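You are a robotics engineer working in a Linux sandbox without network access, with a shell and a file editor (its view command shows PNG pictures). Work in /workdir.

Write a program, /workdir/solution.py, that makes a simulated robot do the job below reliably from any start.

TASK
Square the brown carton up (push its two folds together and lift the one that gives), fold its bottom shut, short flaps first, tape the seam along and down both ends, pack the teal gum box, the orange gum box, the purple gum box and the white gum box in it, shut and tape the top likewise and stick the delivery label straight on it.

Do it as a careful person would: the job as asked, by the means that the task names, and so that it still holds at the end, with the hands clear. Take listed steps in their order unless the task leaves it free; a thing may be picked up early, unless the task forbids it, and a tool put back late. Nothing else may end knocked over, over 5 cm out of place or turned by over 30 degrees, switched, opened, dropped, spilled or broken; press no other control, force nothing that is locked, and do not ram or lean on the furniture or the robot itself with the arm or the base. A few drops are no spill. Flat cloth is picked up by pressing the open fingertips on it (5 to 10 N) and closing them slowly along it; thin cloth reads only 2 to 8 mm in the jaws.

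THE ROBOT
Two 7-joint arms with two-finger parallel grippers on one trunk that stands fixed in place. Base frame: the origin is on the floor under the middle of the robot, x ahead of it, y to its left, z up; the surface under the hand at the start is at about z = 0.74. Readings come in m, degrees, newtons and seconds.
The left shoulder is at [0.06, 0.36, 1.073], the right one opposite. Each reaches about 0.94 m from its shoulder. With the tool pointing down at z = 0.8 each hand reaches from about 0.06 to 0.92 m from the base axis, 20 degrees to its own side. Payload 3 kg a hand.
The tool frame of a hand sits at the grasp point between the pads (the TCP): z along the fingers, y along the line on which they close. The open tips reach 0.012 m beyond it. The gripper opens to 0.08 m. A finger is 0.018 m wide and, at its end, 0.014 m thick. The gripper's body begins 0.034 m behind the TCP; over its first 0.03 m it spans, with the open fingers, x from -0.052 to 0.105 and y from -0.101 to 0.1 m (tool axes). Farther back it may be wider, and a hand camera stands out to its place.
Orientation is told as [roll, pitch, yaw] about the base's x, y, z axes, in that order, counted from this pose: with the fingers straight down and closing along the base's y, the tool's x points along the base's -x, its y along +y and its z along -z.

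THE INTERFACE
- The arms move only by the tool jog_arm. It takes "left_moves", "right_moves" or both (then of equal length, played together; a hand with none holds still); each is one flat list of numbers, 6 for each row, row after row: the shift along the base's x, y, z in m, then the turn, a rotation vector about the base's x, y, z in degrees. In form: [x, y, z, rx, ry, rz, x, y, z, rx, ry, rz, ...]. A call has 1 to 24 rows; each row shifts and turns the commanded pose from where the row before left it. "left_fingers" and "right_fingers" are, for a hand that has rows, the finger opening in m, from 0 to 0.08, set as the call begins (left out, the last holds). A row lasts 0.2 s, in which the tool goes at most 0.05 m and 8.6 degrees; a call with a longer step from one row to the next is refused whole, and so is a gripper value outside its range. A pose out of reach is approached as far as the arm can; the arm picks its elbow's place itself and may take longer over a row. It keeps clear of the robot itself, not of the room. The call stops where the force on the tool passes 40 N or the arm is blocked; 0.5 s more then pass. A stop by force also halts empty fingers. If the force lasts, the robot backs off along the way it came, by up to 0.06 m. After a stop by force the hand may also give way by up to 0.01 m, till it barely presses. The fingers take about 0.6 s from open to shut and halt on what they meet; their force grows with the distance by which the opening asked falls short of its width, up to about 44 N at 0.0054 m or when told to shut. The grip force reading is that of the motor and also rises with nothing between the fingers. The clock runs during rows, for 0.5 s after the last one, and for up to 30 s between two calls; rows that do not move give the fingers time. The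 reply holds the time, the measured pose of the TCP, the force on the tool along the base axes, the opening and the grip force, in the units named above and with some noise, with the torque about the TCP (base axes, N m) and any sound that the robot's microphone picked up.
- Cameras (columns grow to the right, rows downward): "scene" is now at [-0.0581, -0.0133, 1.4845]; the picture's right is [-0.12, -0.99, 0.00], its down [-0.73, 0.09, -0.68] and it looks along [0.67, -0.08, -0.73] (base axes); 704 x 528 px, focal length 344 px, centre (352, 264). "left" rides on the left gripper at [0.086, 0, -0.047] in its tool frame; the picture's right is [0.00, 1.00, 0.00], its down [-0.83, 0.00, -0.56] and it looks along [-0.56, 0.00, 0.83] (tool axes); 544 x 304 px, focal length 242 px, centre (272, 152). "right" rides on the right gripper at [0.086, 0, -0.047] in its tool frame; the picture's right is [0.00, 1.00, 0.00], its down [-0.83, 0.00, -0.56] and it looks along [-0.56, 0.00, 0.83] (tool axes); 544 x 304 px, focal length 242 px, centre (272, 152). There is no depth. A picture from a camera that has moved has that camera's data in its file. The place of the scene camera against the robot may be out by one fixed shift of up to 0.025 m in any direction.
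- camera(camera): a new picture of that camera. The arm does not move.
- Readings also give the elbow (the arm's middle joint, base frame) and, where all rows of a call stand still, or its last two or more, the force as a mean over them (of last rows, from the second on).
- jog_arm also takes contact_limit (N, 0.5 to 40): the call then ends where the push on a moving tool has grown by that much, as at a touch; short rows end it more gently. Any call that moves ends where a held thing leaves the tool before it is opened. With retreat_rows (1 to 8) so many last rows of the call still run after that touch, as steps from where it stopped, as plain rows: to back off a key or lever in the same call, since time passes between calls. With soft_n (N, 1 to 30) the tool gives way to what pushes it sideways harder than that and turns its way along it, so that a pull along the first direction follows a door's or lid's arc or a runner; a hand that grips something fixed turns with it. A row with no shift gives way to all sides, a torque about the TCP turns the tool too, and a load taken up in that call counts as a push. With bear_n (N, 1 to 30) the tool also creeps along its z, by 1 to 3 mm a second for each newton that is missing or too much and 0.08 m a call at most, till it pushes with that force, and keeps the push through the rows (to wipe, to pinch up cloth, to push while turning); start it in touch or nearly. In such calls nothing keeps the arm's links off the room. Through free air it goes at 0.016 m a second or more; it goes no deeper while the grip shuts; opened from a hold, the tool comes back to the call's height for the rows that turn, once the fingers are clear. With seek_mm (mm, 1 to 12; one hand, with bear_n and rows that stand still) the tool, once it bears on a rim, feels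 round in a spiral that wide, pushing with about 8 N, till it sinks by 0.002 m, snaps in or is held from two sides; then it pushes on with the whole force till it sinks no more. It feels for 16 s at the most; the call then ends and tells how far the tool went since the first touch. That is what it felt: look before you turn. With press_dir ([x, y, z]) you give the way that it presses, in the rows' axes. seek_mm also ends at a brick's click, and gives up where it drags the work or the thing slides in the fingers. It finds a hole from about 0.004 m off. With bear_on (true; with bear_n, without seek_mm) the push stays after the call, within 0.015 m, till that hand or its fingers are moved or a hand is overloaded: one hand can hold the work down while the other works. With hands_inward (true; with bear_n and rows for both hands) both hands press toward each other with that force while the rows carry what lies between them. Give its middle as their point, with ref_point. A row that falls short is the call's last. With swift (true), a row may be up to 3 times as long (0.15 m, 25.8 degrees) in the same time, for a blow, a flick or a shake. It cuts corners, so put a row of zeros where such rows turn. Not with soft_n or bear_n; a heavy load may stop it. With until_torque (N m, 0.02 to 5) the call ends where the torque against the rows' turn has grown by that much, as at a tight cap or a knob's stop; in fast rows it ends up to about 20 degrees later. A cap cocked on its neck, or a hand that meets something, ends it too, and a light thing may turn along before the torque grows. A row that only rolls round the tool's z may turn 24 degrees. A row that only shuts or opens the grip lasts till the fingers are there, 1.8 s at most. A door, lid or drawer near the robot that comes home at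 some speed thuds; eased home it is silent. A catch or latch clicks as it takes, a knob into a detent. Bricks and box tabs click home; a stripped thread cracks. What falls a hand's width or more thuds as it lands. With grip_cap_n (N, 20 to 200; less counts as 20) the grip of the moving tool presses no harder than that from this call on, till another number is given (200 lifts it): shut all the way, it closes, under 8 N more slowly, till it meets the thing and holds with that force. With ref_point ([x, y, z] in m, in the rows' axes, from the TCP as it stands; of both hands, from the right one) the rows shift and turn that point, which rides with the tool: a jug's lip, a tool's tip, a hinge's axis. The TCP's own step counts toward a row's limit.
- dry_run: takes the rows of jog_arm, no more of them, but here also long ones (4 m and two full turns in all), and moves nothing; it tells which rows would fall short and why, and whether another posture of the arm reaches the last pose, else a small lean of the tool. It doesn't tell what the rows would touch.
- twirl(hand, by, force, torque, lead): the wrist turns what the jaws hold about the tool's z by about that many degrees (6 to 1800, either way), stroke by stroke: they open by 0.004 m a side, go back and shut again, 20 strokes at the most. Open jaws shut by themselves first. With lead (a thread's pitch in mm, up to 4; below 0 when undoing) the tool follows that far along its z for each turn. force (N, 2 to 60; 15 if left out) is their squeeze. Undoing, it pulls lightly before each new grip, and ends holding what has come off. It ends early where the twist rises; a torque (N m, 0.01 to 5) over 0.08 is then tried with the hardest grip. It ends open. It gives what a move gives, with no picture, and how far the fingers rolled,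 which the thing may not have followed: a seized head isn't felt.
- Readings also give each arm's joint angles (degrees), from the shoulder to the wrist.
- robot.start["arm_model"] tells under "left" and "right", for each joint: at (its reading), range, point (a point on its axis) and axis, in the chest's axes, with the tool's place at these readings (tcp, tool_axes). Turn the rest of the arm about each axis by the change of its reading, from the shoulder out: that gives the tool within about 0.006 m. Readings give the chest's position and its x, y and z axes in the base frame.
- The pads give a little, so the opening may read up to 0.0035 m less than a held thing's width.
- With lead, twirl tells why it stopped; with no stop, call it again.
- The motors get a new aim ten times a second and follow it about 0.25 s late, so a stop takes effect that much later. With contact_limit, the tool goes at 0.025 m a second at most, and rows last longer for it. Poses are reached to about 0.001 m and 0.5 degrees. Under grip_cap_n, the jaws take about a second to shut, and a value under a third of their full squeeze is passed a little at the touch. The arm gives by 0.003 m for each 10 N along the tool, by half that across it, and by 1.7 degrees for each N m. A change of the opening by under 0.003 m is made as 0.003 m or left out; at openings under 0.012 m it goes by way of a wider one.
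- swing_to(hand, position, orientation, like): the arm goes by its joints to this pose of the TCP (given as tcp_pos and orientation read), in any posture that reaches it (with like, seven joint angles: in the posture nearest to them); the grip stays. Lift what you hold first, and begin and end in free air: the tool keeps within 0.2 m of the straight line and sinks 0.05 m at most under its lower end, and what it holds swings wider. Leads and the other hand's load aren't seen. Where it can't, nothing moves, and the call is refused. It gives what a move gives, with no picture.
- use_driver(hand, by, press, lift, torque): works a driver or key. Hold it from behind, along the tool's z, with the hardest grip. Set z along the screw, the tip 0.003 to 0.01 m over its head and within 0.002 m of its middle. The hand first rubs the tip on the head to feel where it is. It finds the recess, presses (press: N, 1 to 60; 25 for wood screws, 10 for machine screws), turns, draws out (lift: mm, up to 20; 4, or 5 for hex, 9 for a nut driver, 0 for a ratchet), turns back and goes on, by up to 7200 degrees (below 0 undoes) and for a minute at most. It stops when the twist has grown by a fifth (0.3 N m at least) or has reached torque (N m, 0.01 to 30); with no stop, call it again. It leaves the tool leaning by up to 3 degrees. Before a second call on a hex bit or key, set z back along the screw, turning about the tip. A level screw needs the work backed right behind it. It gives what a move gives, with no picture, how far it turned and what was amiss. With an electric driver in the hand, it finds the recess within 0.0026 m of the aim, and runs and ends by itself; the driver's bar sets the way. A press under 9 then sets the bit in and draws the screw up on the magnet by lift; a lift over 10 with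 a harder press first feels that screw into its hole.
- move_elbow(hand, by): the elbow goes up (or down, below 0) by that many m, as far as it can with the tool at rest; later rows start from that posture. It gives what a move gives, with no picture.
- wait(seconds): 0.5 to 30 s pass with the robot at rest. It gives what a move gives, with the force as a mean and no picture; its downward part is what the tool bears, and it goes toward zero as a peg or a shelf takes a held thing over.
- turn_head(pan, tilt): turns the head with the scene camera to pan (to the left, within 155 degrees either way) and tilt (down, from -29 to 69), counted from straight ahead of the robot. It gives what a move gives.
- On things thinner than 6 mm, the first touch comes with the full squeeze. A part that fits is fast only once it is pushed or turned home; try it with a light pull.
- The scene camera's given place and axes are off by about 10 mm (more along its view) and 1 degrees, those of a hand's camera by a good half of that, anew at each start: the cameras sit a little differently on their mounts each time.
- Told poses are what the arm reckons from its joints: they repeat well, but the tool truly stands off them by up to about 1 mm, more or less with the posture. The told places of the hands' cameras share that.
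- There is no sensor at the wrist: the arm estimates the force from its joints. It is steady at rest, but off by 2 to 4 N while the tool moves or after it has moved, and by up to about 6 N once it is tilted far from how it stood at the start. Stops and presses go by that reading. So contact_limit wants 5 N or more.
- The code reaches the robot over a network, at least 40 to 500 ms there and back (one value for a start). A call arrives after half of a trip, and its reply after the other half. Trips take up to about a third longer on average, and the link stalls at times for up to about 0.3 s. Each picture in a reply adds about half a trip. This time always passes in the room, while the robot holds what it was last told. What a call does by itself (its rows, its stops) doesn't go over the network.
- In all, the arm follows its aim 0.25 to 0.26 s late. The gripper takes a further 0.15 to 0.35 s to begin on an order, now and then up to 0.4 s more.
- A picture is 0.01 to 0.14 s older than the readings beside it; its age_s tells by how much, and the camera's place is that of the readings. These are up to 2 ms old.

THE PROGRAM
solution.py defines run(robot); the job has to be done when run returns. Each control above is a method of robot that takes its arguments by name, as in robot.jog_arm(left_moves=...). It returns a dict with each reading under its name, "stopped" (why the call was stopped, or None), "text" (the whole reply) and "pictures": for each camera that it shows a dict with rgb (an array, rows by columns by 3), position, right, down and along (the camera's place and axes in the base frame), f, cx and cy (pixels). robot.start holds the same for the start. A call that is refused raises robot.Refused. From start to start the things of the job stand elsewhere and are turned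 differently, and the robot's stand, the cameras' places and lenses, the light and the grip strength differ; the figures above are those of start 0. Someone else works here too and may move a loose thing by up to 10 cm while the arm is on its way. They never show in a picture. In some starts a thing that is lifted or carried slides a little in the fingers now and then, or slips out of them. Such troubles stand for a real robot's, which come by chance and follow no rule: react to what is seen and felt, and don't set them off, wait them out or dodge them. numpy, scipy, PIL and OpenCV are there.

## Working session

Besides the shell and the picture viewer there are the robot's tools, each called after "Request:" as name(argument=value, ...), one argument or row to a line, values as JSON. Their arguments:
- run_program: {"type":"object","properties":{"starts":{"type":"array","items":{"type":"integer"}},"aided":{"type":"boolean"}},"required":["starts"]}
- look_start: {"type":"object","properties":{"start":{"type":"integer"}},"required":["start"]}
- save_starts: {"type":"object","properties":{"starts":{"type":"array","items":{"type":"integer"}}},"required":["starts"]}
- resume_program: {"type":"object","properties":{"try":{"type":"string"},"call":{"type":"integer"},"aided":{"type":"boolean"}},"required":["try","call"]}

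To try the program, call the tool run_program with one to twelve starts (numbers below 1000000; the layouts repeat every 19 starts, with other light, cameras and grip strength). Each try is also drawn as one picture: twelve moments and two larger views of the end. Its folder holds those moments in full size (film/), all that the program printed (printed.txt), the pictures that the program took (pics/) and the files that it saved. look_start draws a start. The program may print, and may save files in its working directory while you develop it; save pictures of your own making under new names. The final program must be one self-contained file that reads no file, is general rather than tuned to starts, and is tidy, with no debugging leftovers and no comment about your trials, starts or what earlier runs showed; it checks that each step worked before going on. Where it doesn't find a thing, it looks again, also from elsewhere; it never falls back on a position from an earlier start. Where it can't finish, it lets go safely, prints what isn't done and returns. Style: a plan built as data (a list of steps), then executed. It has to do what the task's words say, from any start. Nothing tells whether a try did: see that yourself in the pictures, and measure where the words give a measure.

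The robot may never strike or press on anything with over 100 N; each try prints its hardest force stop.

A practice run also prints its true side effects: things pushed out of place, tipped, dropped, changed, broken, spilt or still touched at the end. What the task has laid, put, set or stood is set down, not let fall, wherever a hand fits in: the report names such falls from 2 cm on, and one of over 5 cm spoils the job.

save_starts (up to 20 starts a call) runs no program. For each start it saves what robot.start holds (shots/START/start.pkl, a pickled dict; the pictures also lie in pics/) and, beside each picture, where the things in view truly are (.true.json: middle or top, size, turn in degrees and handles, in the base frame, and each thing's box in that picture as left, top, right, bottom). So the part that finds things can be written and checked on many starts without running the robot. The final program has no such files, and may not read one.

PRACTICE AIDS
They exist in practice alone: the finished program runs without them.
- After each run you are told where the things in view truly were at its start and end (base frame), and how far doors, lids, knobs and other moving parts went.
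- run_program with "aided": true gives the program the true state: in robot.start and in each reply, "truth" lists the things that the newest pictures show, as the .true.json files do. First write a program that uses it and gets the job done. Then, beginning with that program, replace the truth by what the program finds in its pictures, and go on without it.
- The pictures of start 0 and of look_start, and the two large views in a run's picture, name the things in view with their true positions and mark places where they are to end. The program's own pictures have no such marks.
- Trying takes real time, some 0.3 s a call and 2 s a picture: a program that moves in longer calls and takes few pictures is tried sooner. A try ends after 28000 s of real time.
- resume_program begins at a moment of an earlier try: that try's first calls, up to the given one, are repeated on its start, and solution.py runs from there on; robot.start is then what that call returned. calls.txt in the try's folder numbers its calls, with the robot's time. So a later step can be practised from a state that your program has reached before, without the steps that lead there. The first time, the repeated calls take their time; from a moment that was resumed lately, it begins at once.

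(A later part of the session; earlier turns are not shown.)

Request:
run_program(
  starts=[0,2,4,5,6,7,9,15],
  aided=true,
)

```text
start 0: the program ran to its end; ended at 815 s after 451 calls; force stops 1, the hardest at 40 N; side effects: none; picture: runs/045_start0/film.png
truly, at the start (base frame, m): brown carton middle [0.54, -0.164, 0.742], turned -136.0 degrees; teal gum box middle [0.566, 0.025, 0.758], turned -92.0 degrees; brown carton inside top [0.511, -0.134, 0.806], turned -136.0 degrees; orange gum box middle [0.506, 0.109, 0.758], turned -76.0 degrees; purple gum box middle [0.671, 0.003, 0.758], turned -151.0 degrees; white gum box middle [0.635, 0.112, 0.758], turned -17.0 degrees; delivery label middle [0.764, 0.11, 0.815], turned -96.0 degrees; brown carton left top flap middle [0.617, -0.195, 0.748], turned to 0.0 degrees (shut 90.0, open 0.0); brown carton left wall middle [0.564, -0.141, 0.748], turned to 2.0 degrees (shut 90.0, open 0.0); brown carton front top flap middle [0.596, -0.221, 0.742], turned to 0.0 degrees (shut 90.0, open 0.0); brown carton back wall middle [0.451, -0.251, 0.75], turned to 178.0 degrees (shut 90.0, open 0.0); brown carton back top flap middle [0.507, -0.308, 0.75], turned to 0.0 degrees (shut 90.0, open 0.0); brown carton left bottom flap middle [0.51, -0.087, 0.748], turned to 0.0 degrees (shut 90.0, open 0.0); brown carton front bottom flap middle [0.484, -0.107, 0.742], turned to 0.0 degrees (shut 90.0, open 0.0); brown carton back bottom flap middle [0.395, -0.194, 0.75], turned to 0.0 degrees (shut 90.0, open 0.0); white lead middle [0.591, 0.28, 0.743]
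truly, at the end (base frame, m): brown carton middle [0.524, 0.064, 0.851], turned -175.0 degrees; teal gum box middle [0.46, 0.591, 0.758], turned 180.0 degrees; brown carton inside top [0.529, 0.0, 0.894], turned -175.0 degrees; orange gum box middle [0.46, 0.49, 0.758], turned 180.0 degrees; purple gum box middle [0.46, 0.298, 0.758], turned 92.0 degrees; white gum box middle [0.461, 0.389, 0.758], turned -90.0 degrees; delivery label middle [0.764, 0.11, 0.815], turned -96.0 degrees; brown carton front bottom flap middle [0.526, 0.041, 0.921], turned to 48.4 degrees (shut 90.0, open 0.0); brown carton back bottom flap middle [0.526, -0.04, 0.921], turned to 49.0 degrees (shut 90.0, open 0.0); brown carton right bottom flap middle [0.461, -0.007, 0.896], turned to 89.6 degrees (shut 90.0, open 0.0); brown carton back wall middle [0.528, -0.064, 0.851], turned to 93.1 degrees (shut 90.0, open 0.0); brown carton right wall middle [0.43, -0.008, 0.851], turned to 86.9 degrees (shut 90.0, open 0.0); brown carton left bottom flap middle [0.591, 0.007, 0.896], turned to 89.2 degrees (shut 90.0, open 0.0); brown carton left wall middle [0.623, 0.008, 0.851], turned to 86.9 degrees (shut 90.0, open 0.0); brown carton right top flap middle [0.43, -0.008, 0.775], turned to -0.0 degrees (shut 90.0, open 0.0); brown carton front top flap middle [0.524, 0.064, 0.771], turned to 0.6 degrees (shut 90.0, open 0.0)
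truly, parts that move: brown carton left top flap turns from 90 (shut) to 0 (open) degrees: 0 at the start, 0 to 0 on the way, 0 at the end; brown carton left wall turns from 90 (shut) to 0 (open) degrees: 2 at the start, 2 to 135 on the way, 86.9 at the end; brown carton front top flap turns from 90 (shut) to 0 (open) degrees: 0 at the start, 0 to 0.6 on the way, 0.6 at the end; brown carton back wall turns from 90 (shut) to 0 (open) degrees: 178 at the start, 45 to 178 on the way, 93.1 at the end; brown carton back top flap turns from 90 (shut) to 0 (open) degrees: 0 at the start, 0 to 0.8 on the way, 0.8 at the end; brown carton left bottom flap turns from 90 (shut) to 0 (open) degrees: 0 at the start, 0 to 148.3 on the way, 89.2 at the end; brown carton front bottom flap turns from 90 (shut) to 0 (open) degrees: 0 at the start, -1.2 to 83.9 on the way, 48.4 at the end; brown carton back bottom flap turns from 90 (shut) to 0 (open) degrees: 0 at the start, 0 to 85 on the way, 49 at the end
square the carton up: stopped in row 5 (left hand): the force on the tool passed its limit at 40 N (the readings are from after the stop); the commanded pose is now the measured one
tape the bottom: stopped in row 5 (right hand): the held thing left the tool; the commanded pose is now the measured one
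tape the bottom: the hand felt nothing where the carton should be
tape the bottom: the hand felt nothing where the carton should be
tape the bottom: the hand felt nothing where the carton should be
tape the bottom: the hand felt nothing where the carton should be
tape the bottom: the hand felt nothing where the carton should be
Not done: tape the bottom; put the tape gun back; tip it on end; tip it on its bottom; spread the long top flaps; pack the teal gum box; pack the orange gum box; pack the purple gum box; pack the white gum box; fold the short top flaps; fold the long top flaps; tape the top; put the tape gun back; make way to the label; stick the label on; bond test

start 2: the program ran to its end; ended at 943 s after 489 calls; force stops 0; side effects: none; picture: runs/045_start2/film.png
truly, at the start (base frame, m): brown carton middle [0.573, -0.233, 0.742], turned -72.0 degrees; teal gum box middle [0.547, -0.037, 0.758], turned -77.0 degrees; brown carton inside top [0.533, -0.247, 0.806], turned -72.0 degrees; orange gum box middle [0.577, 0.066, 0.758], turned -73.0 degrees; purple gum box middle [0.667, -0.026, 0.758], turned -2.0 degrees; white gum box middle [0.454, 0.108, 0.758], turned 173.0 degrees; delivery label middle [0.742, 0.001, 0.815], turned -86.0 degrees; brown carton left bottom flap middle [0.491, -0.226, 0.748], turned to 0.0 degrees (shut 90.0, open 0.0); brown carton front bottom flap middle [0.497, -0.259, 0.742], turned to 0.0 degrees (shut 90.0, open 0.0); brown carton left wall middle [0.563, -0.202, 0.748], turned to 2.0 degrees (shut 90.0, open 0.0); brown carton back bottom flap middle [0.537, -0.377, 0.75], turned to 0.0 degrees (shut 90.0, open 0.0); brown carton back wall middle [0.613, -0.352, 0.75], turned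 to 178.0 degrees (shut 90.0, open 0.0); brown carton left top flap middle [0.635, -0.178, 0.748], turned to 0.0 degrees (shut 90.0, open 0.0); brown carton front top flap middle [0.649, -0.208, 0.742], turned to 0.0 degrees (shut 90.0, open 0.0); brown carton back top flap middle [0.689, -0.326, 0.75], turned to 0.0 degrees (shut 90.0, open 0.0); white lead middle [0.591, 0.23, 0.743]
truly, at the end (base frame, m): brown carton middle [0.492, -0.133, 0.79], turned 7.0 degrees; delivery label middle [0.499, -0.164, 0.84], turned -83.0 degrees; brown carton front top flap middle [0.496, -0.165, 0.838], turned to 90.1 degrees (shut 90.0, open 0.0); brown carton left top flap middle [0.439, -0.203, 0.834], turned to 89.8 degrees (shut 90.0, open 0.0); brown carton back top flap middle [0.511, -0.228, 0.838], turned to 90.0 degrees (shut 90.0, open 0.0); brown carton right top flap middle [0.568, -0.19, 0.834], turned to 89.8 degrees (shut 90.0, open 0.0); brown carton left wall middle [0.407, -0.209, 0.79], turned to 86.9 degrees (shut 90.0, open 0.0); brown carton back wall middle [0.514, -0.26, 0.79], turned to 93.1 degrees (shut 90.0, open 0.0); brown carton right wall middle [0.599, -0.184, 0.79], turned to 86.9 degrees (shut 90.0, open 0.0); white lead middle [0.591, 0.23, 0.743]
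truly, parts that move: brown carton left bottom flap turns from 90 (shut) to 0 (open) degrees: 0 at the start, 0 to 150.1 on the way, 89.6 at the end; brown carton front bottom flap turns from 90 (shut) to 0 (open) degrees: 0 at the start, -1.3 to 90.4 on the way, 90 at the end; brown carton left wall turns from 90 (shut) to 0 (open) degrees: 2 at the start, 2 to 135 on the way, 86.9 at the end; brown carton back bottom flap turns from 90 (shut) to 0 (open) degrees: 0 at the start, 0 to 90.4 on the way, 90 at the end; brown carton back wall turns from 90 (shut) to 0 (open) degrees: 178 at the start, 45 to 178 on the way, 93.1 at the end; brown carton left top flap turns from 90 (shut) to 0 (open) degrees: 0 at the start, 0 to 99.8 on the way, 89.8 at the end; brown carton front top flap turns from 90 (shut) to 0 (open) degrees: 0 at the start, -96.8 to 90.4 on the way, 90.1 at the end; brown carton back top flap turns from 90 (shut) to 0 (open) degrees: 0 at the start, -97.4 to 90.4 on the way, 90 at the end
The carton is packed, taped and labelled.

start 4: the program ran to its end; ended at 1166 s after 259 calls; force stops 1, the hardest at 40 N; side effects: none; picture: runs/045_start4/film.png
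truly, at the start (base frame, m): brown carton middle [0.622, -0.096, 0.742], turned -106.0 degrees; teal gum box middle [0.517, 0.108, 0.758], turned 154.0 degrees; brown carton inside top [0.581, -0.084, 0.806], turned -106.0 degrees; orange gum box middle [0.676, 0.205, 0.758], turned -84.0 degrees; purple gum box middle [0.789, 0.27, 0.758], turned -179.0 degrees; white gum box middle [0.729, 0.065, 0.758], turned -96.0 degrees; delivery label middle [0.799, 0.151, 0.815], turned -91.0 degrees; brown carton back top flap middle [0.663, -0.238, 0.75], turned to 0.0 degrees (shut 90.0, open 0.0); brown carton back wall middle [0.587, -0.215, 0.75], turned to 178.0 degrees (shut 90.0, open 0.0); white lead middle [0.641, 0.38, 0.743]; brown carton back bottom flap middle [0.51, -0.193, 0.75], turned to 0.0 degrees (shut 90.0, open 0.0); red tape gun middle [0.695, -0.445, 0.769], turned 9.0 degrees; brown carton front top flap middle [0.699, -0.118, 0.742], turned to 0.0 degrees (shut 90.0, open 0.0); brown carton left top flap middle [0.704, -0.086, 0.748], turned to 0.0 degrees (shut 90.0, open 0.0); brown carton left wall middle [0.631, -0.064, 0.748], turned to 2.0 degrees (shut 90.0, open 0.0); brown carton front bottom flap middle [0.545, -0.073, 0.742], turned to 0.0 degrees (shut 90.0, open 0.0)
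truly, at the end (base frame, m): brown carton middle [0.48, 0.049, 0.742], turned -91.0 degrees; teal gum box middle [0.46, 0.489, 0.758], turned -180.0 degrees; brown carton inside top [0.438, 0.05, 0.806], turned -91.0 degrees; orange gum box middle [0.461, 0.591, 0.758], turned 180.0 degrees; purple gum box middle [0.455, 0.307, 0.758], turned -174.0 degrees; white gum box middle [0.461, 0.391, 0.758], turned 180.0 degrees; delivery label middle [0.799, 0.151, 0.815], turned -91.0 degrees; brown carton back bottom flap middle [0.398, -0.049, 0.821], turned to 0.0 degrees (shut 90.0, open 0.0); brown carton back wall middle [0.478, -0.051, 0.821], turned to 143.2 degrees (shut 90.0, open 0.0); brown carton back top flap middle [0.558, -0.052, 0.821], turned to 0.0 degrees (shut 90.0, open 0.0); brown carton left bottom flap middle [0.405, 0.097, 0.783], turned to 0.0 degrees (shut 90.0, open 0.0); brown carton right bottom flap middle [0.401, -0.096, 0.78], turned to 0.0 degrees (shut 90.0, open 0.0); brown carton left wall middle [0.481, 0.095, 0.783], turned to 36.8 degrees (shut 90.0, open 0.0); brown carton right wall middle [0.477, -0.097, 0.78], turned to 36.8 degrees (shut 90.0, open 0.0); brown carton left top flap middle [0.557, 0.094, 0.783], turned to 0.0 degrees (shut 90.0, open 0.0); brown carton right top flap middle [0.554, -0.098, 0.78], turned to -0.0 degrees (shut 90.0, open 0.0)
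truly, parts that move: brown carton back top flap turns from 90 (shut) to 0 (open) degrees: 0 at the start, 0 to 0 on the way, 0 at the end; brown carton back wall turns from 90 (shut) to 0 (open) degrees: 178 at the start, 94 to 178 on the way, 143.2 at the end; brown carton back bottom flap turns from 90 (shut) to 0 (open) degrees: 0 at the start, 0 to 0 on the way, 0 at the end; brown carton front top flap turns from 90 (shut) to 0 (open) degrees: 0 at the start, 0 to 0.1 on the way, 0.1 at the end; brown carton left top flap turns from 90 (shut) to 0 (open) degrees: 0 at the start, 0 to 0 on the way, 0 at the end; brown carton left wall turns from 90 (shut) to 0 (open) degrees: 2 at the start, 2 to 86 on the way, 36.8 at the end; brown carton front bottom flap turns from 90 (shut) to 0 (open) degrees: 0 at the start, 0 to 0.1 on the way, 0.1 at the end; brown carton left bottom flap turns from 90 (shut) to 0 (open) degrees: 0 at the start, 0 to 0 on the way, 0 at the end
set the gum boxes aside: stopped in row 7 (left hand): the held thing left the tool; the commanded pose is now the measured one
set the gum boxes aside: the purple gum box was not where it should be
square the carton up: stopped in row 5 (left hand): the force on the tool passed its limit at 40 N (the readings are from after the stop); the commanded pose is now the measured one
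square the carton up: the carton is not to be seen
square the carton up: the carton is not to be seen
square the carton up: the carton is not to be seen
square the carton up: the carton is not to be seen
square the carton up: the carton is not to be seen
square the carton up: the carton is not to be seen
Not done: square the carton up; stand it bottom up; fold the short bottom flaps; turn it lengthwise; fold the long bottom flaps; tape the bottom; put the tape gun back; tip it on end; tip it on its bottom; spread the long top flaps; pack the teal gum box; pack the orange gum box; pack the purple gum box; pack the white gum box; fold the short top flaps; fold the long top flaps; tape the top; put the tape gun back; make way to the label; stick the label on; bond test

start 5: the program ran to its end; ended at 1298 s after 628 calls; force stops 0; side effects: none; picture: runs/045_start5/film.png
truly, at the start (base frame, m): brown carton middle [0.613, 0.023, 0.742], turned -119.0 degrees; teal gum box middle [0.517, 0.208, 0.758], turned 47.0 degrees; brown carton inside top [0.577, 0.044, 0.806], turned -119.0 degrees; orange gum box middle [0.694, 0.181, 0.758], turned -90.0 degrees; purple gum box middle [0.793, 0.1, 0.758], turned 126.0 degrees; white gum box middle [0.677, 0.281, 0.758], turned 6.0 degrees; delivery label middle [0.875, 0.169, 0.815], turned -82.0 degrees; brown carton back top flap middle [0.622, -0.125, 0.75], turned to 0.0 degrees (shut 90.0, open 0.0); brown carton back wall middle [0.552, -0.086, 0.75], turned to 178.0 degrees (shut 90.0, open 0.0); brown carton back bottom flap middle [0.482, -0.047, 0.75], turned to 0.0 degrees (shut 90.0, open 0.0); brown carton front top flap middle [0.683, -0.016, 0.742], turned to 0.0 degrees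 (shut 90.0, open 0.0); white lead middle [0.691, 0.38, 0.743]; brown carton left top flap middle [0.696, 0.014, 0.748], turned to 0.0 degrees (shut 90.0, open 0.0); brown carton left wall middle [0.629, 0.051, 0.748], turned to 2.0 degrees (shut 90.0, open 0.0); brown carton front bottom flap middle [0.544, 0.062, 0.742], turned to 0.0 degrees (shut 90.0, open 0.0); brown carton left bottom flap middle [0.563, 0.089, 0.748], turned to 0.0 degrees (shut 90.0, open 0.0)
truly, at the end (base frame, m): brown carton middle [0.493, -0.034, 0.79], turned 7.0 degrees; delivery label middle [0.502, -0.064, 0.84], turned -81.0 degrees; brown carton left top flap middle [0.439, -0.104, 0.834], turned to 89.8 degrees (shut 90.0, open 0.0); brown carton back top flap middle [0.511, -0.13, 0.838], turned to 89.9 degrees (shut 90.0, open 0.0); brown carton front top flap middle [0.497, -0.066, 0.838], turned to 90.2 degrees (shut 90.0, open 0.0); brown carton right top flap middle [0.569, -0.092, 0.834], turned to 89.8 degrees (shut 90.0, open 0.0); brown carton left wall middle [0.408, -0.109, 0.79], turned to 87.0 degrees (shut 90.0, open 0.0); brown carton back wall middle [0.515, -0.161, 0.79], turned to 93.0 degrees (shut 90.0, open 0.0); brown carton right wall middle [0.6, -0.086, 0.79], turned to 87.0 degrees (shut 90.0, open 0.0)
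truly, parts that move: brown carton back top flap turns from 90 (shut) to 0 (open) degrees: 0 at the start, -97.1 to 90.4 on the way, 89.9 at the end; brown carton back wall turns from 90 (shut) to 0 (open) degrees: 178 at the start, 45 to 178 on the way, 93 at the end; brown carton back bottom flap turns from 90 (shut) to 0 (open) degrees: 0 at the start, 0 to 90.4 on the way, 90 at the end; brown carton front top flap turns from 90 (shut) to 0 (open) degrees: 0 at the start, -98.3 to 90.4 on the way, 90.2 at the end; brown carton left top flap turns from 90 (shut) to 0 (open) degrees: 0 at the start, 0 to 98.1 on the way, 89.8 at the end; brown carton left wall turns from 90 (shut) to 0 (open) degrees: 2 at the start, 2 to 135 on the way, 87 at the end; brown carton front bottom flap turns from 90 (shut) to 0 (open) degrees: 0 at the start, -1.2 to 90.4 on the way, 90 at the end; brown carton left bottom flap turns from 90 (shut) to 0 (open) degrees: 0 at the start, 0 to 152.7 on the way, 89.6 at the end
set the gum boxes aside: the grip is not as wide as it should be
set the gum boxes aside: the teal gum box was not where it should be
set the gum boxes aside: stopped in row 3 (left hand): the held thing left the tool; the commanded pose is now the measured one
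tape the top: stopped in row 7 (right hand): the held thing left the tool; the commanded pose is now the measured one
The carton is packed, taped and labelled.

start 6: the program ran to its end; ended at 1050 s after 533 calls; force stops 0; side effects: none; picture: runs/045_start6/film.png
truly, at the start (base frame, m): brown carton middle [0.704, -0.144, 0.742], turned -103.0 degrees; teal gum box middle [0.708, 0.083, 0.758], turned 81.0 degrees; brown carton inside top [0.663, -0.134, 0.806], turned -103.0 degrees; orange gum box middle [0.496, 0.069, 0.758], turned -84.0 degrees; purple gum box middle [0.712, 0.011, 0.758], turned -98.0 degrees; white gum box middle [0.639, 0.164, 0.758], turned -178.0 degrees; delivery label middle [0.814, 0.112, 0.815], turned -88.0 degrees; brown carton back bottom flap middle [0.597, -0.247, 0.75], turned to 0.0 degrees (shut 90.0, open 0.0); brown carton back wall middle [0.675, -0.266, 0.75], turned to 178.0 degrees (shut 90.0, open 0.0); brown carton back top flap middle [0.753, -0.284, 0.75], turned to 0.0 degrees (shut 90.0, open 0.0); brown carton front bottom flap middle [0.626, -0.126, 0.742], turned to 0.0 degrees (shut 90.0, open 0.0); white lead middle [0.641, 0.28, 0.743]; red tape gun middle [0.658, -0.509, 0.769], turned -8.0 degrees; brown carton left bottom flap middle [0.637, -0.095, 0.748], turned to 0.0 degrees (shut 90.0, open 0.0); brown carton left wall middle [0.711, -0.112, 0.748], turned to 2.0 degrees (shut 90.0, open 0.0); brown carton front top flap middle [0.782, -0.163, 0.742], turned to 0.0 degrees (shut 90.0, open 0.0)
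truly, at the end (base frame, m): brown carton middle [0.494, -0.037, 0.79], turned 8.0 degrees; delivery label middle [0.506, -0.068, 0.84], turned -81.0 degrees; brown carton left top flap middle [0.442, -0.108, 0.834], turned to 89.8 degrees (shut 90.0, open 0.0); brown carton back top flap middle [0.514, -0.132, 0.838], turned to 90.0 degrees (shut 90.0, open 0.0); brown carton front top flap middle [0.499, -0.069, 0.838], turned to 90.2 degrees (shut 90.0, open 0.0); brown carton right top flap middle [0.571, -0.093, 0.834], turned to 89.8 degrees (shut 90.0, open 0.0); brown carton left wall middle [0.41, -0.114, 0.79], turned to 86.9 degrees (shut 90.0, open 0.0); brown carton back wall middle [0.518, -0.164, 0.79], turned to 93.1 degrees (shut 90.0, open 0.0); brown carton right wall middle [0.602, -0.087, 0.79], turned to 86.9 degrees (shut 90.0, open 0.0)
truly, parts that move: brown carton back bottom flap turns from 90 (shut) to 0 (open) degrees: 0 at the start, 0 to 90.4 on the way, 90 at the end; brown carton back wall turns from 90 (shut) to 0 (open) degrees: 178 at the start, 45 to 178 on the way, 93.1 at the end; brown carton back top flap turns from 90 (shut) to 0 (open) degrees: 0 at the start, -97.7 to 90.4 on the way, 90 at the end; brown carton front bottom flap turns from 90 (shut) to 0 (open) degrees: 0 at the start, -1.3 to 90.4 on the way, 90 at the end; brown carton left bottom flap turns from 90 (shut) to 0 (open) degrees: 0 at the start, 0 to 150.9 on the way, 89.6 at the end; brown carton left wall turns from 90 (shut) to 0 (open) degrees: 2 at the start, 2 to 135 on the way, 86.9 at the end; brown carton front top flap turns from 90 (shut) to 0 (open) degrees: 0 at the start, -97.8 to 90.4 on the way, 90.2 at the end; brown carton right bottom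 flap turns from 90 (shut) to 0 (open) degrees: -0 at the start, -0 to 150.5 on the way, 89.7 at the end
tape the bottom: stopped in row 8 (right hand): the held thing left the tool; the commanded pose is now the measured one
The carton is packed, taped and labelled.

start 7: the program ran to its end; ended at 1267 s after 681 calls; force stops 1, the hardest at 40 N; side effects: none; picture: runs/045_start7/film.png
truly, at the start (base frame, m): brown carton middle [0.758, -0.235, 0.742], turned -96.0 degrees; teal gum box middle [0.571, -0.01, 0.758], turned 108.0 degrees; brown carton inside top [0.716, -0.231, 0.806], turned -96.0 degrees; orange gum box middle [0.714, 0.061, 0.758], turned -96.0 degrees; purple gum box middle [0.68, -0.017, 0.758], turned -100.0 degrees; white gum box middle [0.815, -0.075, 0.758], turned 12.0 degrees; delivery label middle [0.877, -0.003, 0.815], turned -89.0 degrees; brown carton back bottom flap middle [0.666, -0.351, 0.75], turned to 0.0 degrees (shut 90.0, open 0.0); brown carton front bottom flap middle [0.679, -0.227, 0.742], turned to 0.0 degrees (shut 90.0, open 0.0); brown carton back wall middle [0.745, -0.36, 0.75], turned to 178.0 degrees (shut 90.0, open 0.0); brown carton left bottom flap middle [0.686, -0.195, 0.748], turned to 0.0 degrees (shut 90.0, open 0.0); red tape gun middle [0.663, -0.548, 0.769], turned -6.0 degrees; brown carton left wall middle [0.762, -0.203, 0.748], turned to 2.0 degrees (shut 90.0, open 0.0); brown carton back top flap middle [0.825, -0.368, 0.75], turned to 0.0 degrees (shut 90.0, open 0.0); white lead middle [0.691, 0.23, 0.743]; white plug middle [0.809, 0.182, 0.746], turned -90.0 degrees
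truly, at the end (base frame, m): brown carton middle [0.492, -0.139, 0.79], turned 7.0 degrees; delivery label middle [0.499, -0.169, 0.84], turned -82.0 degrees; brown carton front top flap middle [0.496, -0.171, 0.838], turned to 90.2 degrees (shut 90.0, open 0.0); brown carton left top flap middle [0.439, -0.209, 0.834], turned to 89.8 degrees (shut 90.0, open 0.0); brown carton back top flap middle [0.511, -0.234, 0.838], turned to 90.0 degrees (shut 90.0, open 0.0); brown carton right top flap middle [0.568, -0.196, 0.834], turned to 89.8 degrees (shut 90.0, open 0.0); brown carton left wall middle [0.407, -0.215, 0.79], turned to 86.9 degrees (shut 90.0, open 0.0); brown carton back wall middle [0.515, -0.266, 0.79], turned to 93.1 degrees (shut 90.0, open 0.0); brown carton right wall middle [0.599, -0.19, 0.79], turned to 86.9 degrees (shut 90.0, open 0.0)
truly, parts that move: brown carton back bottom flap turns from 90 (shut) to 0 (open) degrees: 0 at the start, 0 to 90.4 on the way, 90 at the end; brown carton front bottom flap turns from 90 (shut) to 0 (open) degrees: 0 at the start, -1.1 to 90.4 on the way, 90 at the end; brown carton back wall turns from 90 (shut) to 0 (open) degrees: 178 at the start, 45 to 178 on the way, 93.1 at the end; brown carton left bottom flap turns from 90 (shut) to 0 (open) degrees: 0 at the start, 0 to 150.8 on the way, 89.6 at the end; brown carton left wall turns from 90 (shut) to 0 (open) degrees: 2 at the start, 2 to 135 on the way, 86.9 at the end; brown carton back top flap turns from 90 (shut) to 0 (open) degrees: 0 at the start, -96.2 to 90.4 on the way, 90 at the end; brown carton right bottom flap turns from 90 (shut) to 0 (open) degrees: -0 at the start, -0 to 150.2 on the way, 89.6 at the end; brown carton left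 top flap turns from 90 (shut) to 0 (open) degrees: 0 at the start, 0 to 99.3 on the way, 89.8 at the end
set the gum boxes aside: stopped in row 11 (left hand): the held thing left the tool; the commanded pose is now the measured one
set the gum boxes aside: the teal gum box was not where it should be
square the carton up: stopped in row 8 (left hand): the force on the tool passed its limit at 40 N (the readings are from after the stop); the commanded pose is now the measured one
tape the bottom: stopped in row 4 (right hand): the held thing left the tool; the commanded pose is now the measured one
tape the bottom: the tape gun was not where it should be
pack the teal gum box: the fingers met something on the way down
pack the teal gum box: the teal gum box was not where it should be
tape the top: stopped in row 4 (right hand): the held thing left the tool; the commanded pose is now the measured one
The carton is packed, taped and labelled.

start 9: the program ran to its end; ended at 556 s after 278 calls; force stops 0; side effects: none; picture: runs/045_start9/film.png
truly, at the start (base frame, m): teal gum box middle [0.691, 0.133, 0.758], turned -77.0 degrees; brown carton inside top [0.726, -0.16, 0.806], turned 151.0 degrees; orange gum box middle [0.641, 0.238, 0.758], turned 3.0 degrees; purple gum box middle [0.718, 0.045, 0.758], turned 126.0 degrees; white gum box middle [0.792, 0.189, 0.758], turned 115.0 degrees; delivery label middle [0.89, 0.16, 0.815], turned -63.0 degrees; brown carton back top flap middle [0.557, -0.207, 0.75], turned to 0.0 degrees (shut 90.0, open 0.0); brown carton back wall middle [0.596, -0.137, 0.75], turned to 178.0 degrees (shut 90.0, open 0.0); brown carton right bottom flap middle [0.604, -0.054, 0.744], turned to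 -0.0 degrees (shut 90.0, open 0.0); brown carton back bottom flap middle [0.635, -0.066, 0.75], turned to 0.0 degrees (shut 90.0, open 0.0); brown carton front top flap middle [0.667, -0.267, 0.742], turned to 0.0 degrees (shut 90.0, open 0.0); brown carton left top flap middle [0.697, -0.279, 0.748], turned to 0.0 degrees (shut 90.0, open 0.0); brown carton left wall middle [0.734, -0.212, 0.748], turned to 2.0 degrees (shut 90.0, open 0.0); white lead middle [0.691, 0.38, 0.743]; brown carton front bottom flap middle [0.744, -0.127, 0.742], turned to 0.0 degrees (shut 90.0, open 0.0); red tape gun middle [0.672, -0.393, 0.769], turned -6.0 degrees
truly, at the end (base frame, m): brown carton middle [0.526, 0.063, 0.851], turned -174.0 degrees; teal gum box middle [0.46, 0.589, 0.758], turned 180.0 degrees; brown carton inside top [0.533, -0.001, 0.894], turned -174.0 degrees; orange gum box middle [0.46, 0.49, 0.758], turned 0.0 degrees; purple gum box middle [0.459, 0.39, 0.758], turned 0.0 degrees; white gum box middle [0.46, 0.289, 0.758], turned 0.0 degrees; delivery label middle [0.89, 0.16, 0.815], turned -63.0 degrees; brown carton left bottom flap middle [0.594, 0.007, 0.896], turned to 90.1 degrees (shut 90.0, open 0.0); brown carton right bottom flap middle [0.465, -0.01, 0.896], turned to 90.2 degrees (shut 90.0, open 0.0); brown carton front bottom flap middle [0.529, 0.031, 0.899], turned to 90.3 degrees (shut 90.0, open 0.0); brown carton left wall middle [0.626, 0.009, 0.851], turned to 86.9 degrees (shut 90.0, open 0.0); brown carton right wall middle [0.433, -0.012, 0.851], turned to 86.9 degrees (shut 90.0, open 0.0); brown carton back bottom flap middle [0.53, -0.034, 0.9], turned to 90.2 degrees (shut 90.0, open 0.0); brown carton back wall middle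 [0.534, -0.066, 0.851], turned to 93.1 degrees (shut 90.0, open 0.0); brown carton left top flap middle [0.626, 0.009, 0.775], turned to 0.0 degrees (shut 90.0, open 0.0); brown carton right top flap middle [0.433, -0.012, 0.775], turned to 0.0 degrees (shut 90.0, open 0.0)
truly, parts that move: brown carton back top flap turns from 90 (shut) to 0 (open) degrees: 0 at the start, 0 to 2.2 on the way, 1.8 at the end; brown carton back wall turns from 90 (shut) to 0 (open) degrees: 178 at the start, 45 to 178 on the way, 93.1 at the end; brown carton right bottom flap turns from 90 (shut) to 0 (open) degrees: -0 at the start, -0 to 151.1 on the way, 90.2 at the end; brown carton back bottom flap turns from 90 (shut) to 0 (open) degrees: 0 at the start, 0 to 90.4 on the way, 90.2 at the end; brown carton front top flap turns from 90 (shut) to 0 (open) degrees: 0 at the start, -0.4 to 1.1 on the way, -0.2 at the end; brown carton left top flap turns from 90 (shut) to 0 (open) degrees: 0 at the start, 0 to 0 on the way, 0 at the end; brown carton left wall turns from 90 (shut) to 0 (open) degrees: 2 at the start, 2 to 135 on the way, 86.9 at the end; brown carton front bottom flap turns from 90 (shut) to 0 (open) degrees: 0 at the start, -1.3 to 90.4 on the way, 90.3 at the end
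tape the bottom: stopped in row 19 (right hand): the held thing left the tool; the commanded pose is now the measured one
tape the bottom: no hand can get at the thing
tape the bottom: no hand can get at the thing
tape the bottom: no hand can get at the thing
tape the bottom: no hand can get at the thing
Not done: tape the bottom; put the tape gun back; tip it on end; tip it on its bottom; spread the long top flaps; pack the teal gum box; pack the orange gum box; pack the purple gum box; pack the white gum box; fold the short top flaps; fold the long top flaps; tape the top; put the tape gun back; make way to the label; stick the label on; bond test

start 15: the program ran to its end; ended at 990 s after 501 calls; force stops 0; side effects: none; picture: runs/045_start15/film.png
truly, at the start (base frame, m): brown carton middle [0.537, -0.195, 0.742], turned -132.0 degrees; teal gum box middle [0.627, 0.037, 0.758], turned -77.0 degrees; brown carton inside top [0.505, -0.166, 0.806], turned -132.0 degrees; orange gum box middle [0.447, 0.019, 0.758], turned -176.0 degrees; purple gum box middle [0.721, -0.071, 0.758], turned -13.0 degrees; white gum box middle [0.684, 0.129, 0.758], turned -41.0 degrees; delivery label middle [0.758, 0.083, 0.815], turned -91.0 degrees; brown carton back top flap middle [0.513, -0.341, 0.75], turned to 0.0 degrees (shut 90.0, open 0.0); brown carton back wall middle [0.453, -0.287, 0.75], turned to 178.0 degrees (shut 90.0, open 0.0); brown carton front top flap middle [0.596, -0.248, 0.742], turned to 0.0 degrees (shut 90.0, open 0.0); brown carton left top flap middle [0.615, -0.221, 0.748], turned to 0.0 degrees (shut 90.0, open 0.0); brown carton left wall middle [0.559, -0.17, 0.748], turned to 2.0 degrees (shut 90.0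, open 0.0); brown carton back bottom flap middle [0.394, -0.234, 0.75], turned to 0.0 degrees (shut 90.0, open 0.0); white lead middle [0.591, 0.28, 0.743]; brown carton front bottom flap middle [0.477, -0.141, 0.742], turned to 0.0 degrees (shut 90.0, open 0.0); brown carton left bottom flap middle [0.502, -0.119, 0.748], turned to 0.0 degrees (shut 90.0, open 0.0)
truly, at the end (base frame, m): brown carton middle [0.513, -0.05, 0.79], turned 4.0 degrees; delivery label middle [0.524, -0.083, 0.84], turned -86.0 degrees; brown carton left top flap middle [0.456, -0.117, 0.834], turned to 89.8 degrees (shut 90.0, open 0.0); brown carton back top flap middle [0.527, -0.146, 0.838], turned to 90.0 degrees (shut 90.0, open 0.0); brown carton front top flap middle [0.516, -0.082, 0.838], turned to 90.2 degrees (shut 90.0, open 0.0); brown carton left wall middle [0.425, -0.121, 0.79], turned to 87.0 degrees (shut 90.0, open 0.0); brown carton back wall middle [0.529, -0.178, 0.79], turned to 93.0 degrees (shut 90.0, open 0.0); brown carton right wall middle [0.618, -0.107, 0.79], turned to 87.0 degrees (shut 90.0, open 0.0); white lead middle [0.591, 0.28, 0.743]
truly, parts that move: brown carton back top flap turns from 90 (shut) to 0 (open) degrees: 0 at the start, -96.5 to 90.4 on the way, 90 at the end; brown carton back wall turns from 90 (shut) to 0 (open) degrees: 178 at the start, 45 to 178 on the way, 93 at the end; brown carton front top flap turns from 90 (shut) to 0 (open) degrees: 0 at the start, -98 to 90.4 on the way, 90.2 at the end; brown carton left top flap turns from 90 (shut) to 0 (open) degrees: 0 at the start, 0 to 98.4 on the way, 89.8 at the end; brown carton left wall turns from 90 (shut) to 0 (open) degrees: 2 at the start, 2 to 135 on the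 way, 87 at the end; brown carton back bottom flap turns from 90 (shut) to 0 (open) degrees: 0 at the start, 0 to 90.4 on the way, 90 at the end; brown carton front bottom flap turns from 90 (shut) to 0 (open) degrees: 0 at the start, -1.2 to 90.4 on the way, 90 at the end; brown carton left bottom flap turns from 90 (shut) to 0 (open) degrees: 0 at the start, 0 to 150.4 on the way, 89.6 at the end
The carton is packed, taped and labelled.
```

```bash
cd /workdir/dev; ./S
```

```text
17:29:22
## 045_start0
23|56   stop: stopped in row 7 (left hand): the force on the tool changed by as much as was asked; the c
37|86   stop: stopped in row 7 (left hand): the force on the tool changed by as much as was asked; the c
51|113   stop: stopped in row 7 (left hand): the force on the tool changed by as much as was asked; the c
92|194   stop: stopped in row 5 (left hand): the force on the tool passed its limit at 40 N (the readings
92|194 TROUBLE stopped in row 5 (left hand): the force on the tool passed its limit at 40 N (the readings are from after the stop)
114|249    moved purple gum box [-1.  8.  0.] -> [0.46,0.298,0.758] 92.0 0
164|366 TROUBLE stopped in row 5 (right hand): the held thing left the tool
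173|380    seek tape gun [596,-554,-14] err [-19.3  -6.2  -1.2] tilt 0 SCAN 
188|407    seek tape gun [599,-613,-26] err [-16.2 -64.6 -12.8] tilt 0 SCAN 
206|439    seek tape gun [555,-627,-26] err [-59.6 -78.9 -13.2] tilt 0 SCAN True
231|481    moved red tape gun [ -65. -197.    0.] -> [0.598,-0.737,0.769] -34.0 0
235|488    seek tape gun [545,-607,-149] err [ -5.8 120.3 -25.1] tilt 0 SCAN 
254|517 TROUBLE the hand felt nothing where the carton should be
277|550    seek tape gun [543,-612,-147] err [ -9.3 117.8 -26. ] tilt 0 SCAN 
313|605    moved red tape gun [-50.  -3.   0.] -> [0.55,-0.74,0.769] -4.0 0
317|612    seek tape gun [513,-599,-145] err [  9.3 156.   39. ] tilt 0 SCAN 
333|637 TROUBLE the hand felt nothing where the carton should be
356|671    seek tape gun [512,-597,-148] err [  8.7 158.1  36.5] tilt 0 SCAN 
370|694 TROUBLE the hand felt nothing where the carton should be
393|726    seek tape gun [514,-599,-147] err [ 10.4 156.4  36.8] tilt 0 SCAN 
408|750 TROUBLE the hand felt nothing where the carton should be
431|782    seek tape gun [514,-598,-146] err [  9.8 157.2  37.8] tilt 0 SCAN 
446|806 TROUBLE the hand felt nothing where the carton should be
451|814 END cpu 31
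## 045_start15
71|137    moved purple gum box [-78.   1.   0.] -> [0.643,-0.07,0.758] -14.0 0
73|140    seek purple gum box [642,-70,76] err [-0.8  0.1 -0.5] tilt 0 SCAN 
122|240    moved purple gum box [-1. 20.  0.] -> [0.46,0.309,0.758] 1.0 0
271|553   stop: stopped in row 7 (left hand): the force on the tool changed by as much as was asked; the c
276|563    moved teal gum box [  25. -594.    7.] -> [0.486,-0.004,0.765] 94.0 0
288|585   stop: stopped in row 6 (left hand): the force on the tool changed by as much as was asked; the c
293|594    moved orange gum box [ 105. -487.    7.] -> [0.566,0.002,0.765] -85.0 0
427|867    moved teal gum box [  -6. -115.    0.] -> [0.481,-0.118,0.765] 95.0 0
427|867    moved orange gum box [  -6. -114.    0.] -> [0.561,-0.111,0.765] -85.0 0
479|959    moved teal gum box [3. 0. 0.] -> [0.484,-0.118,0.765] 94.0 0
480|959    LABEL rel [  8.7 -33.7 100. ] 0.0 carton [0.513,-0.05,0.79] 4.0
501|989    LABEL rel [  8.7 -33.7 100. ] 0.0 carton [0.513,-0.05,0.79] 4.0
501|989 END cpu 31
## 045_start2
107|207    moved purple gum box [0. 7. 0.] -> [0.461,0.297,0.758] -90.0 0
199|400    moved red tape gun [ 1. -4.  0.] -> [0.58,-0.564,0.769] 5.0 0
254|508   stop: stopped in row 7 (left hand): the force on the tool changed by as much as was asked; the c
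259|518    moved teal gum box [  16. -595.    7.] -> [0.476,-0.006,0.765] 95.0 0
276|549    moved orange gum box [  95. -490.    7.] -> [0.556,-0.001,0.765] -85.0 0
336|678    moved teal gum box [-3.  1.  0.] -> [0.474,-0.005,0.765] 95.0 0
387|780    moved red tape gun [ 1. -3.  0.] -> [0.581,-0.567,0.769] 6.0 0
412|822    moved teal gum box [   8. -195.    0.] -> [0.483,-0.2,0.765] 95.0 0
412|822    moved orange gum box [   8. -195.    0.] -> [0.562,-0.194,0.765] -84.0 0
466|911    LABEL rel [  3.2 -32.4 100. ] 0.0 carton [0.512,-0.131,0.79] 5.0
488|943    moved teal gum box [-17.  -3.   0.] -> [0.466,-0.203,0.765] 97.0 0
488|943    moved orange gum box [-18.   0.   0.] -> [0.545,-0.194,0.765] -82.0 0
489|943    LABEL rel [  3.2 -31.6 100. ] 0.0 carton [0.492,-0.133,0.79] 7.0
489|943 END cpu 31
## 045_start4
70|136    moved purple gum box [-76.  -1.   0.] -> [0.713,0.269,0.758] -180.0 0
72|140    seek purple gum box [713,269,-90] err [-0.4  0.1  0.3] tilt 0 SCAN 
80|155 TROUBLE stopped in row 7 (left hand): the held thing left the tool
92|177    seek purple gum box [457,289,89] err [-0.1 -0.  -0.6] tilt 0 SCAN 
92|177 TROUBLE the purple gum box was not where it should be
117|222   stop: stopped in row 5 (left hand): the force on the tool passed its limit at 40 N (the readings
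117|222 TROUBLE stopped in row 5 (left hand): the force on the tool passed its limit at 40 N (the readings are from after the stop)
123|234    moved purple gum box [-2. 18.  0.] -> [0.455,0.307,0.758] -174.0 0
144|392    sight square 0.16  flat 0.09 [458.9,3.6,-92.7] square* 0.23  flat* 0.23 [760.7,-277.6,92.2] square 0.19  flat 0.06 [449.2,-5.3,-91.8]
167|558    sight square 0.16  flat 0.09 [458.8,3.3,-92.6] square* 0.23  flat* 0.23 [759.9,-154.0,-91.0] square 0.19  flat 0.07 [450.3,-3.0,-91.8]
190|718    sight square 0.16  flat 0.09 [458.6,3.0,-92.6] square* 0.23  flat* 0.23 [760.3,-275.1,92.2] square 0.19  flat 0.17 [518.3,55.2,-89.7]
213|882    sight square 0.16  flat 0.08 [459.1,3.7,-92.7] square* 0.21  flat* 0.23 [761.3,-274.4,92.3] square 0.19  flat 0.06 [449.9,-5.5,-91.9]
236|1026    sight square 0.15  flat 0.09 [459.4,3.6,-92.7] square* 0.22  flat* 0.23 [760.8,-277.0,92.1] square 0.20  flat 0.05 [450.0,-1.0,-92.3]
259|1166    sight square 0.15  flat 0.09 [459.0,3.4,-92.6] square* 0.22  flat* 0.23 [753.8,120.2,-91.3] square 0.19  flat 0.06 [449.9,-0.9,-91.8]
259|1166 END cpu 830
## 045_start5
21|50 TROUBLE the grip is not as wide as it should be
28|65    moved teal gum box [-86. -41.   0.] -> [0.431,0.167,0.758] 47.0 0
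34|76    seek teal gum box [432,166,-42] err [ 0.7 -1.   0.9] tilt 0 SCAN 
34|76 TROUBLE the teal gum box was not where it should be
55|115 TROUBLE stopped in row 3 (left hand): the held thing left the tool
69|144   stop: stopped in row 7 (left hand): the force on the tool changed by as much as was asked; the c
135|283    moved purple gum box [-2. 17.  0.] -> [0.458,0.307,0.758] 8.0 0
291|620    moved red tape gun [ 2. -3.  0.] -> [0.658,-0.453,0.769] -1.0 0
348|740   stop: stopped in row 6 (left hand): the force on the tool changed by as much as was asked; the c
353|751    moved teal gum box [  35. -595.    7.] -> [0.495,-0.004,0.765] -86.0 0
365|775   stop: stopped in row 7 (left hand): the force on the tool changed by as much as was asked; the c
370|784    moved orange gum box [ 112. -488.    7.] -> [0.573,0.003,0.765] -85.0 0
430|923    moved teal gum box [-4. -1.  0.] -> [0.491,-0.005,0.765] -85.0 0
430|923    moved orange gum box [-4.  1.  0.] -> [0.569,0.004,0.765] -84.0 0
438|939 TROUBLE stopped in row 7 (right hand): the held thing left the tool
445|949    moved red tape gun [-92. -18.   0.] -> [0.566,-0.471,0.769] 14.0 0
447|952    seek tape gun [528,-500,14] err [ 1.4 -0.2 -0.4] tilt 0 SCAN 
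462|979    seek tape gun [529,-576,13] err [  1.9 -76.3  -1. ] tilt 0 SCAN 
465|984    moved red tape gun [  1. -77.   0.] -> [0.567,-0.548,0.769] 13.0 0
477|1009    moved red tape gun [91. 92.  0.] -> [0.658,-0.456,0.769] -1.0 0
530|1124    moved red tape gun [ 0. -3.  0.] -> [0.658,-0.459,0.769] -1.0 0
554|1167    moved teal gum box [ -7. -96.   0.] -> [0.485,-0.101,0.765] -85.0 0
554|1167    moved orange gum box [ -7. -96.   0.] -> [0.562,-0.093,0.765] -85.0 0
605|1262    LABEL rel [  5.4 -30.6 100. ] 1.0 carton [0.512,-0.033,0.79] 5.0
627|1297    moved teal gum box [-16.  -2.   0.] -> [0.469,-0.103,0.765] -83.0 0
627|1297    moved orange gum box [-16.   0.   0.] -> [0.546,-0.093,0.765] -83.0 0
628|1297    LABEL rel [  5.3 -30.9 100. ] 2.0 carton [0.493,-0.034,0.79] 7.0
628|1297 END cpu 34
## 045_start6
162|332 TROUBLE stopped in row 8 (right hand): the held thing left the tool
170|343    moved red tape gun [-91. 179.   0.] -> [0.567,-0.33,0.769] -34.0 0
172|346    seek tape gun [519,-320,-34] err [-0.6  0.7 -0.3] tilt 0 SCAN 
187|373    moved red tape gun [  92. -179.    0.] -> [0.659,-0.509,0.769] -9.0 0
299|600   stop: stopped in row 6 (left hand): the force on the tool changed by as much as was asked; the c
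303|609    moved teal gum box [  31. -295.    7.] -> [0.49,-0.005,0.765] -86.0 0
320|640    moved orange gum box [ 110. -587.    7.] -> [0.569,0.003,0.765] -86.0 0
381|776    moved teal gum box [-3.  0.  0.] -> [0.487,-0.004,0.765] -86.0 0
381|776    moved orange gum box [-3.  0.  0.] -> [0.566,0.004,0.765] -86.0 0
456|923    moved teal gum box [  -3. -101.    0.] -> [0.485,-0.105,0.765] -84.0 0
456|923    moved orange gum box [ -3. -99.   0.] -> [0.563,-0.095,0.765] -85.0 0
510|1017    LABEL rel [  8.3 -31.8 100. ] 1.0 carton [0.513,-0.035,0.79] 5.0
532|1050    moved teal gum box [-17.  -4.   0.] -> [0.468,-0.109,0.765] -82.0 0
532|1050    moved orange gum box [-17.  -1.   0.] -> [0.546,-0.096,0.765] -82.0 0
533|1050    LABEL rel [  7.6 -32.4 100. ] 1.0 carton [0.494,-0.037,0.79] 8.0
533|1050 END cpu 32
## 045_start7
49|97 TROUBLE stopped in row 11 (left hand): the held thing left the tool
57|112    moved teal gum box [-56. 204.   0.] -> [0.515,0.194,0.758] 53.0 0
63|122    seek teal gum box [514,195,-38] err [-0.6  0.8 -0.7] tilt 0 SCAN 
63|122 TROUBLE the teal gum box was not where it should be
73|141   stop: stopped in row 7 (left hand): the force on the tool changed by as much as was asked; the c
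115|213   stop: stopped in row 8 (left hand): the force on the tool passed its limit at 40 N (the readings
115|213 TROUBLE stopped in row 8 (left hand): the force on the tool passed its limit at 40 N (the readings are from after the stop)
137|263    moved white gum box [0. 4. 0.] -> [0.46,0.295,0.758] 91.0 0
246|483 TROUBLE stopped in row 4 (right hand): the held thing left the tool
260|505    seek tape gun [606,-571,-8] err [-11.9  -8.8  -0.9] tilt 0 SCAN 
265|510    moved red tape gun [-12. -10.   0.] -> [0.653,-0.559,0.769] -8.0 0
265|510 TROUBLE the tape gun was not where it should be
382|732   stop: stopped in row 13 (left hand): the force on the tool changed by as much as was asked; the 
382|732 TROUBLE the fingers met something on the way down
386|739    moved teal gum box [-52.  13.   0.] -> [0.409,0.403,0.758] -2.0 0
399|757    seek teal gum box [410,404,-91] err [0.5 1.3 1.1] tilt 0 SCAN 
399|757 TROUBLE the teal gum box was not where it should be
414|780    moved teal gum box [ 52. -13.   0.] -> [0.461,0.39,0.758] 0.0 0
426|802   stop: stopped in row 7 (left hand): the force on the tool changed by as much as was asked; the c
431|813    moved teal gum box [  33. -394.    7.] -> [0.494,-0.004,0.765] -85.0 0
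448|844    moved orange gum box [ 112. -588.    7.] -> [0.573,0.003,0.765] -85.0 0
510|973    moved teal gum box [-5.  0.  0.] -> [0.489,-0.004,0.765] -84.0 0
510|973    moved orange gum box [-4.  1.  0.] -> [0.569,0.004,0.765] -84.0 0
518|986 TROUBLE stopped in row 4 (right hand): the held thing left the tool
527|998    seek tape gun [608,-565,-11] err [ 0.4  7.2 -3.2] tilt 0 SCAN 
532|1002    moved red tape gun [1. 4. 0.] -> [0.656,-0.556,0.769] -11.0 0
604|1142    moved teal gum box [  -7. -202.    0.] -> [0.483,-0.206,0.765] -85.0 0
604|1142    moved orange gum box [  -6. -202.    0.] -> [0.563,-0.198,0.765] -85.0 0
658|1236    LABEL rel [  3.4 -30.4 100. ] 1.0 carton [0.511,-0.138,0.79] 5.0
680|1267    moved teal gum box [-17.  -3.   0.] -> [0.466,-0.209,0.765] -83.0 0
680|1267    moved orange gum box [-17.   0.   0.] -> [0.546,-0.198,0.765] -82.0 0
681|1267    LABEL rel [  3.3 -30.6 100. ] 1.0 carton [0.492,-0.139,0.79] 7.0
681|1267 END cpu 38
## 045_start9
228|481 TROUBLE stopped in row 19 (right hand): the held thing left the tool
243|506    seek tape gun [859,-97,111] err [233.  310.8  26.6] tilt 0 SCAN True
243|506 TROUBLE no hand can get at the thing
253|521    seek tape gun [858,-99,112] err [231.5 308.7  28.1] tilt 0 SCAN True
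253|521 TROUBLE no hand can get at the thing
263|536    seek tape gun [858,-100,112] err [231.6 308.1  28.5] tilt 0 SCAN True
263|536 TROUBLE no hand can get at the thing
273|551    seek tape gun [856,-97,112] err [229.8 310.3  27.7] tilt 0 SCAN True
273|551 TROUBLE no hand can get at the thing
278|556 END cpu 28
```

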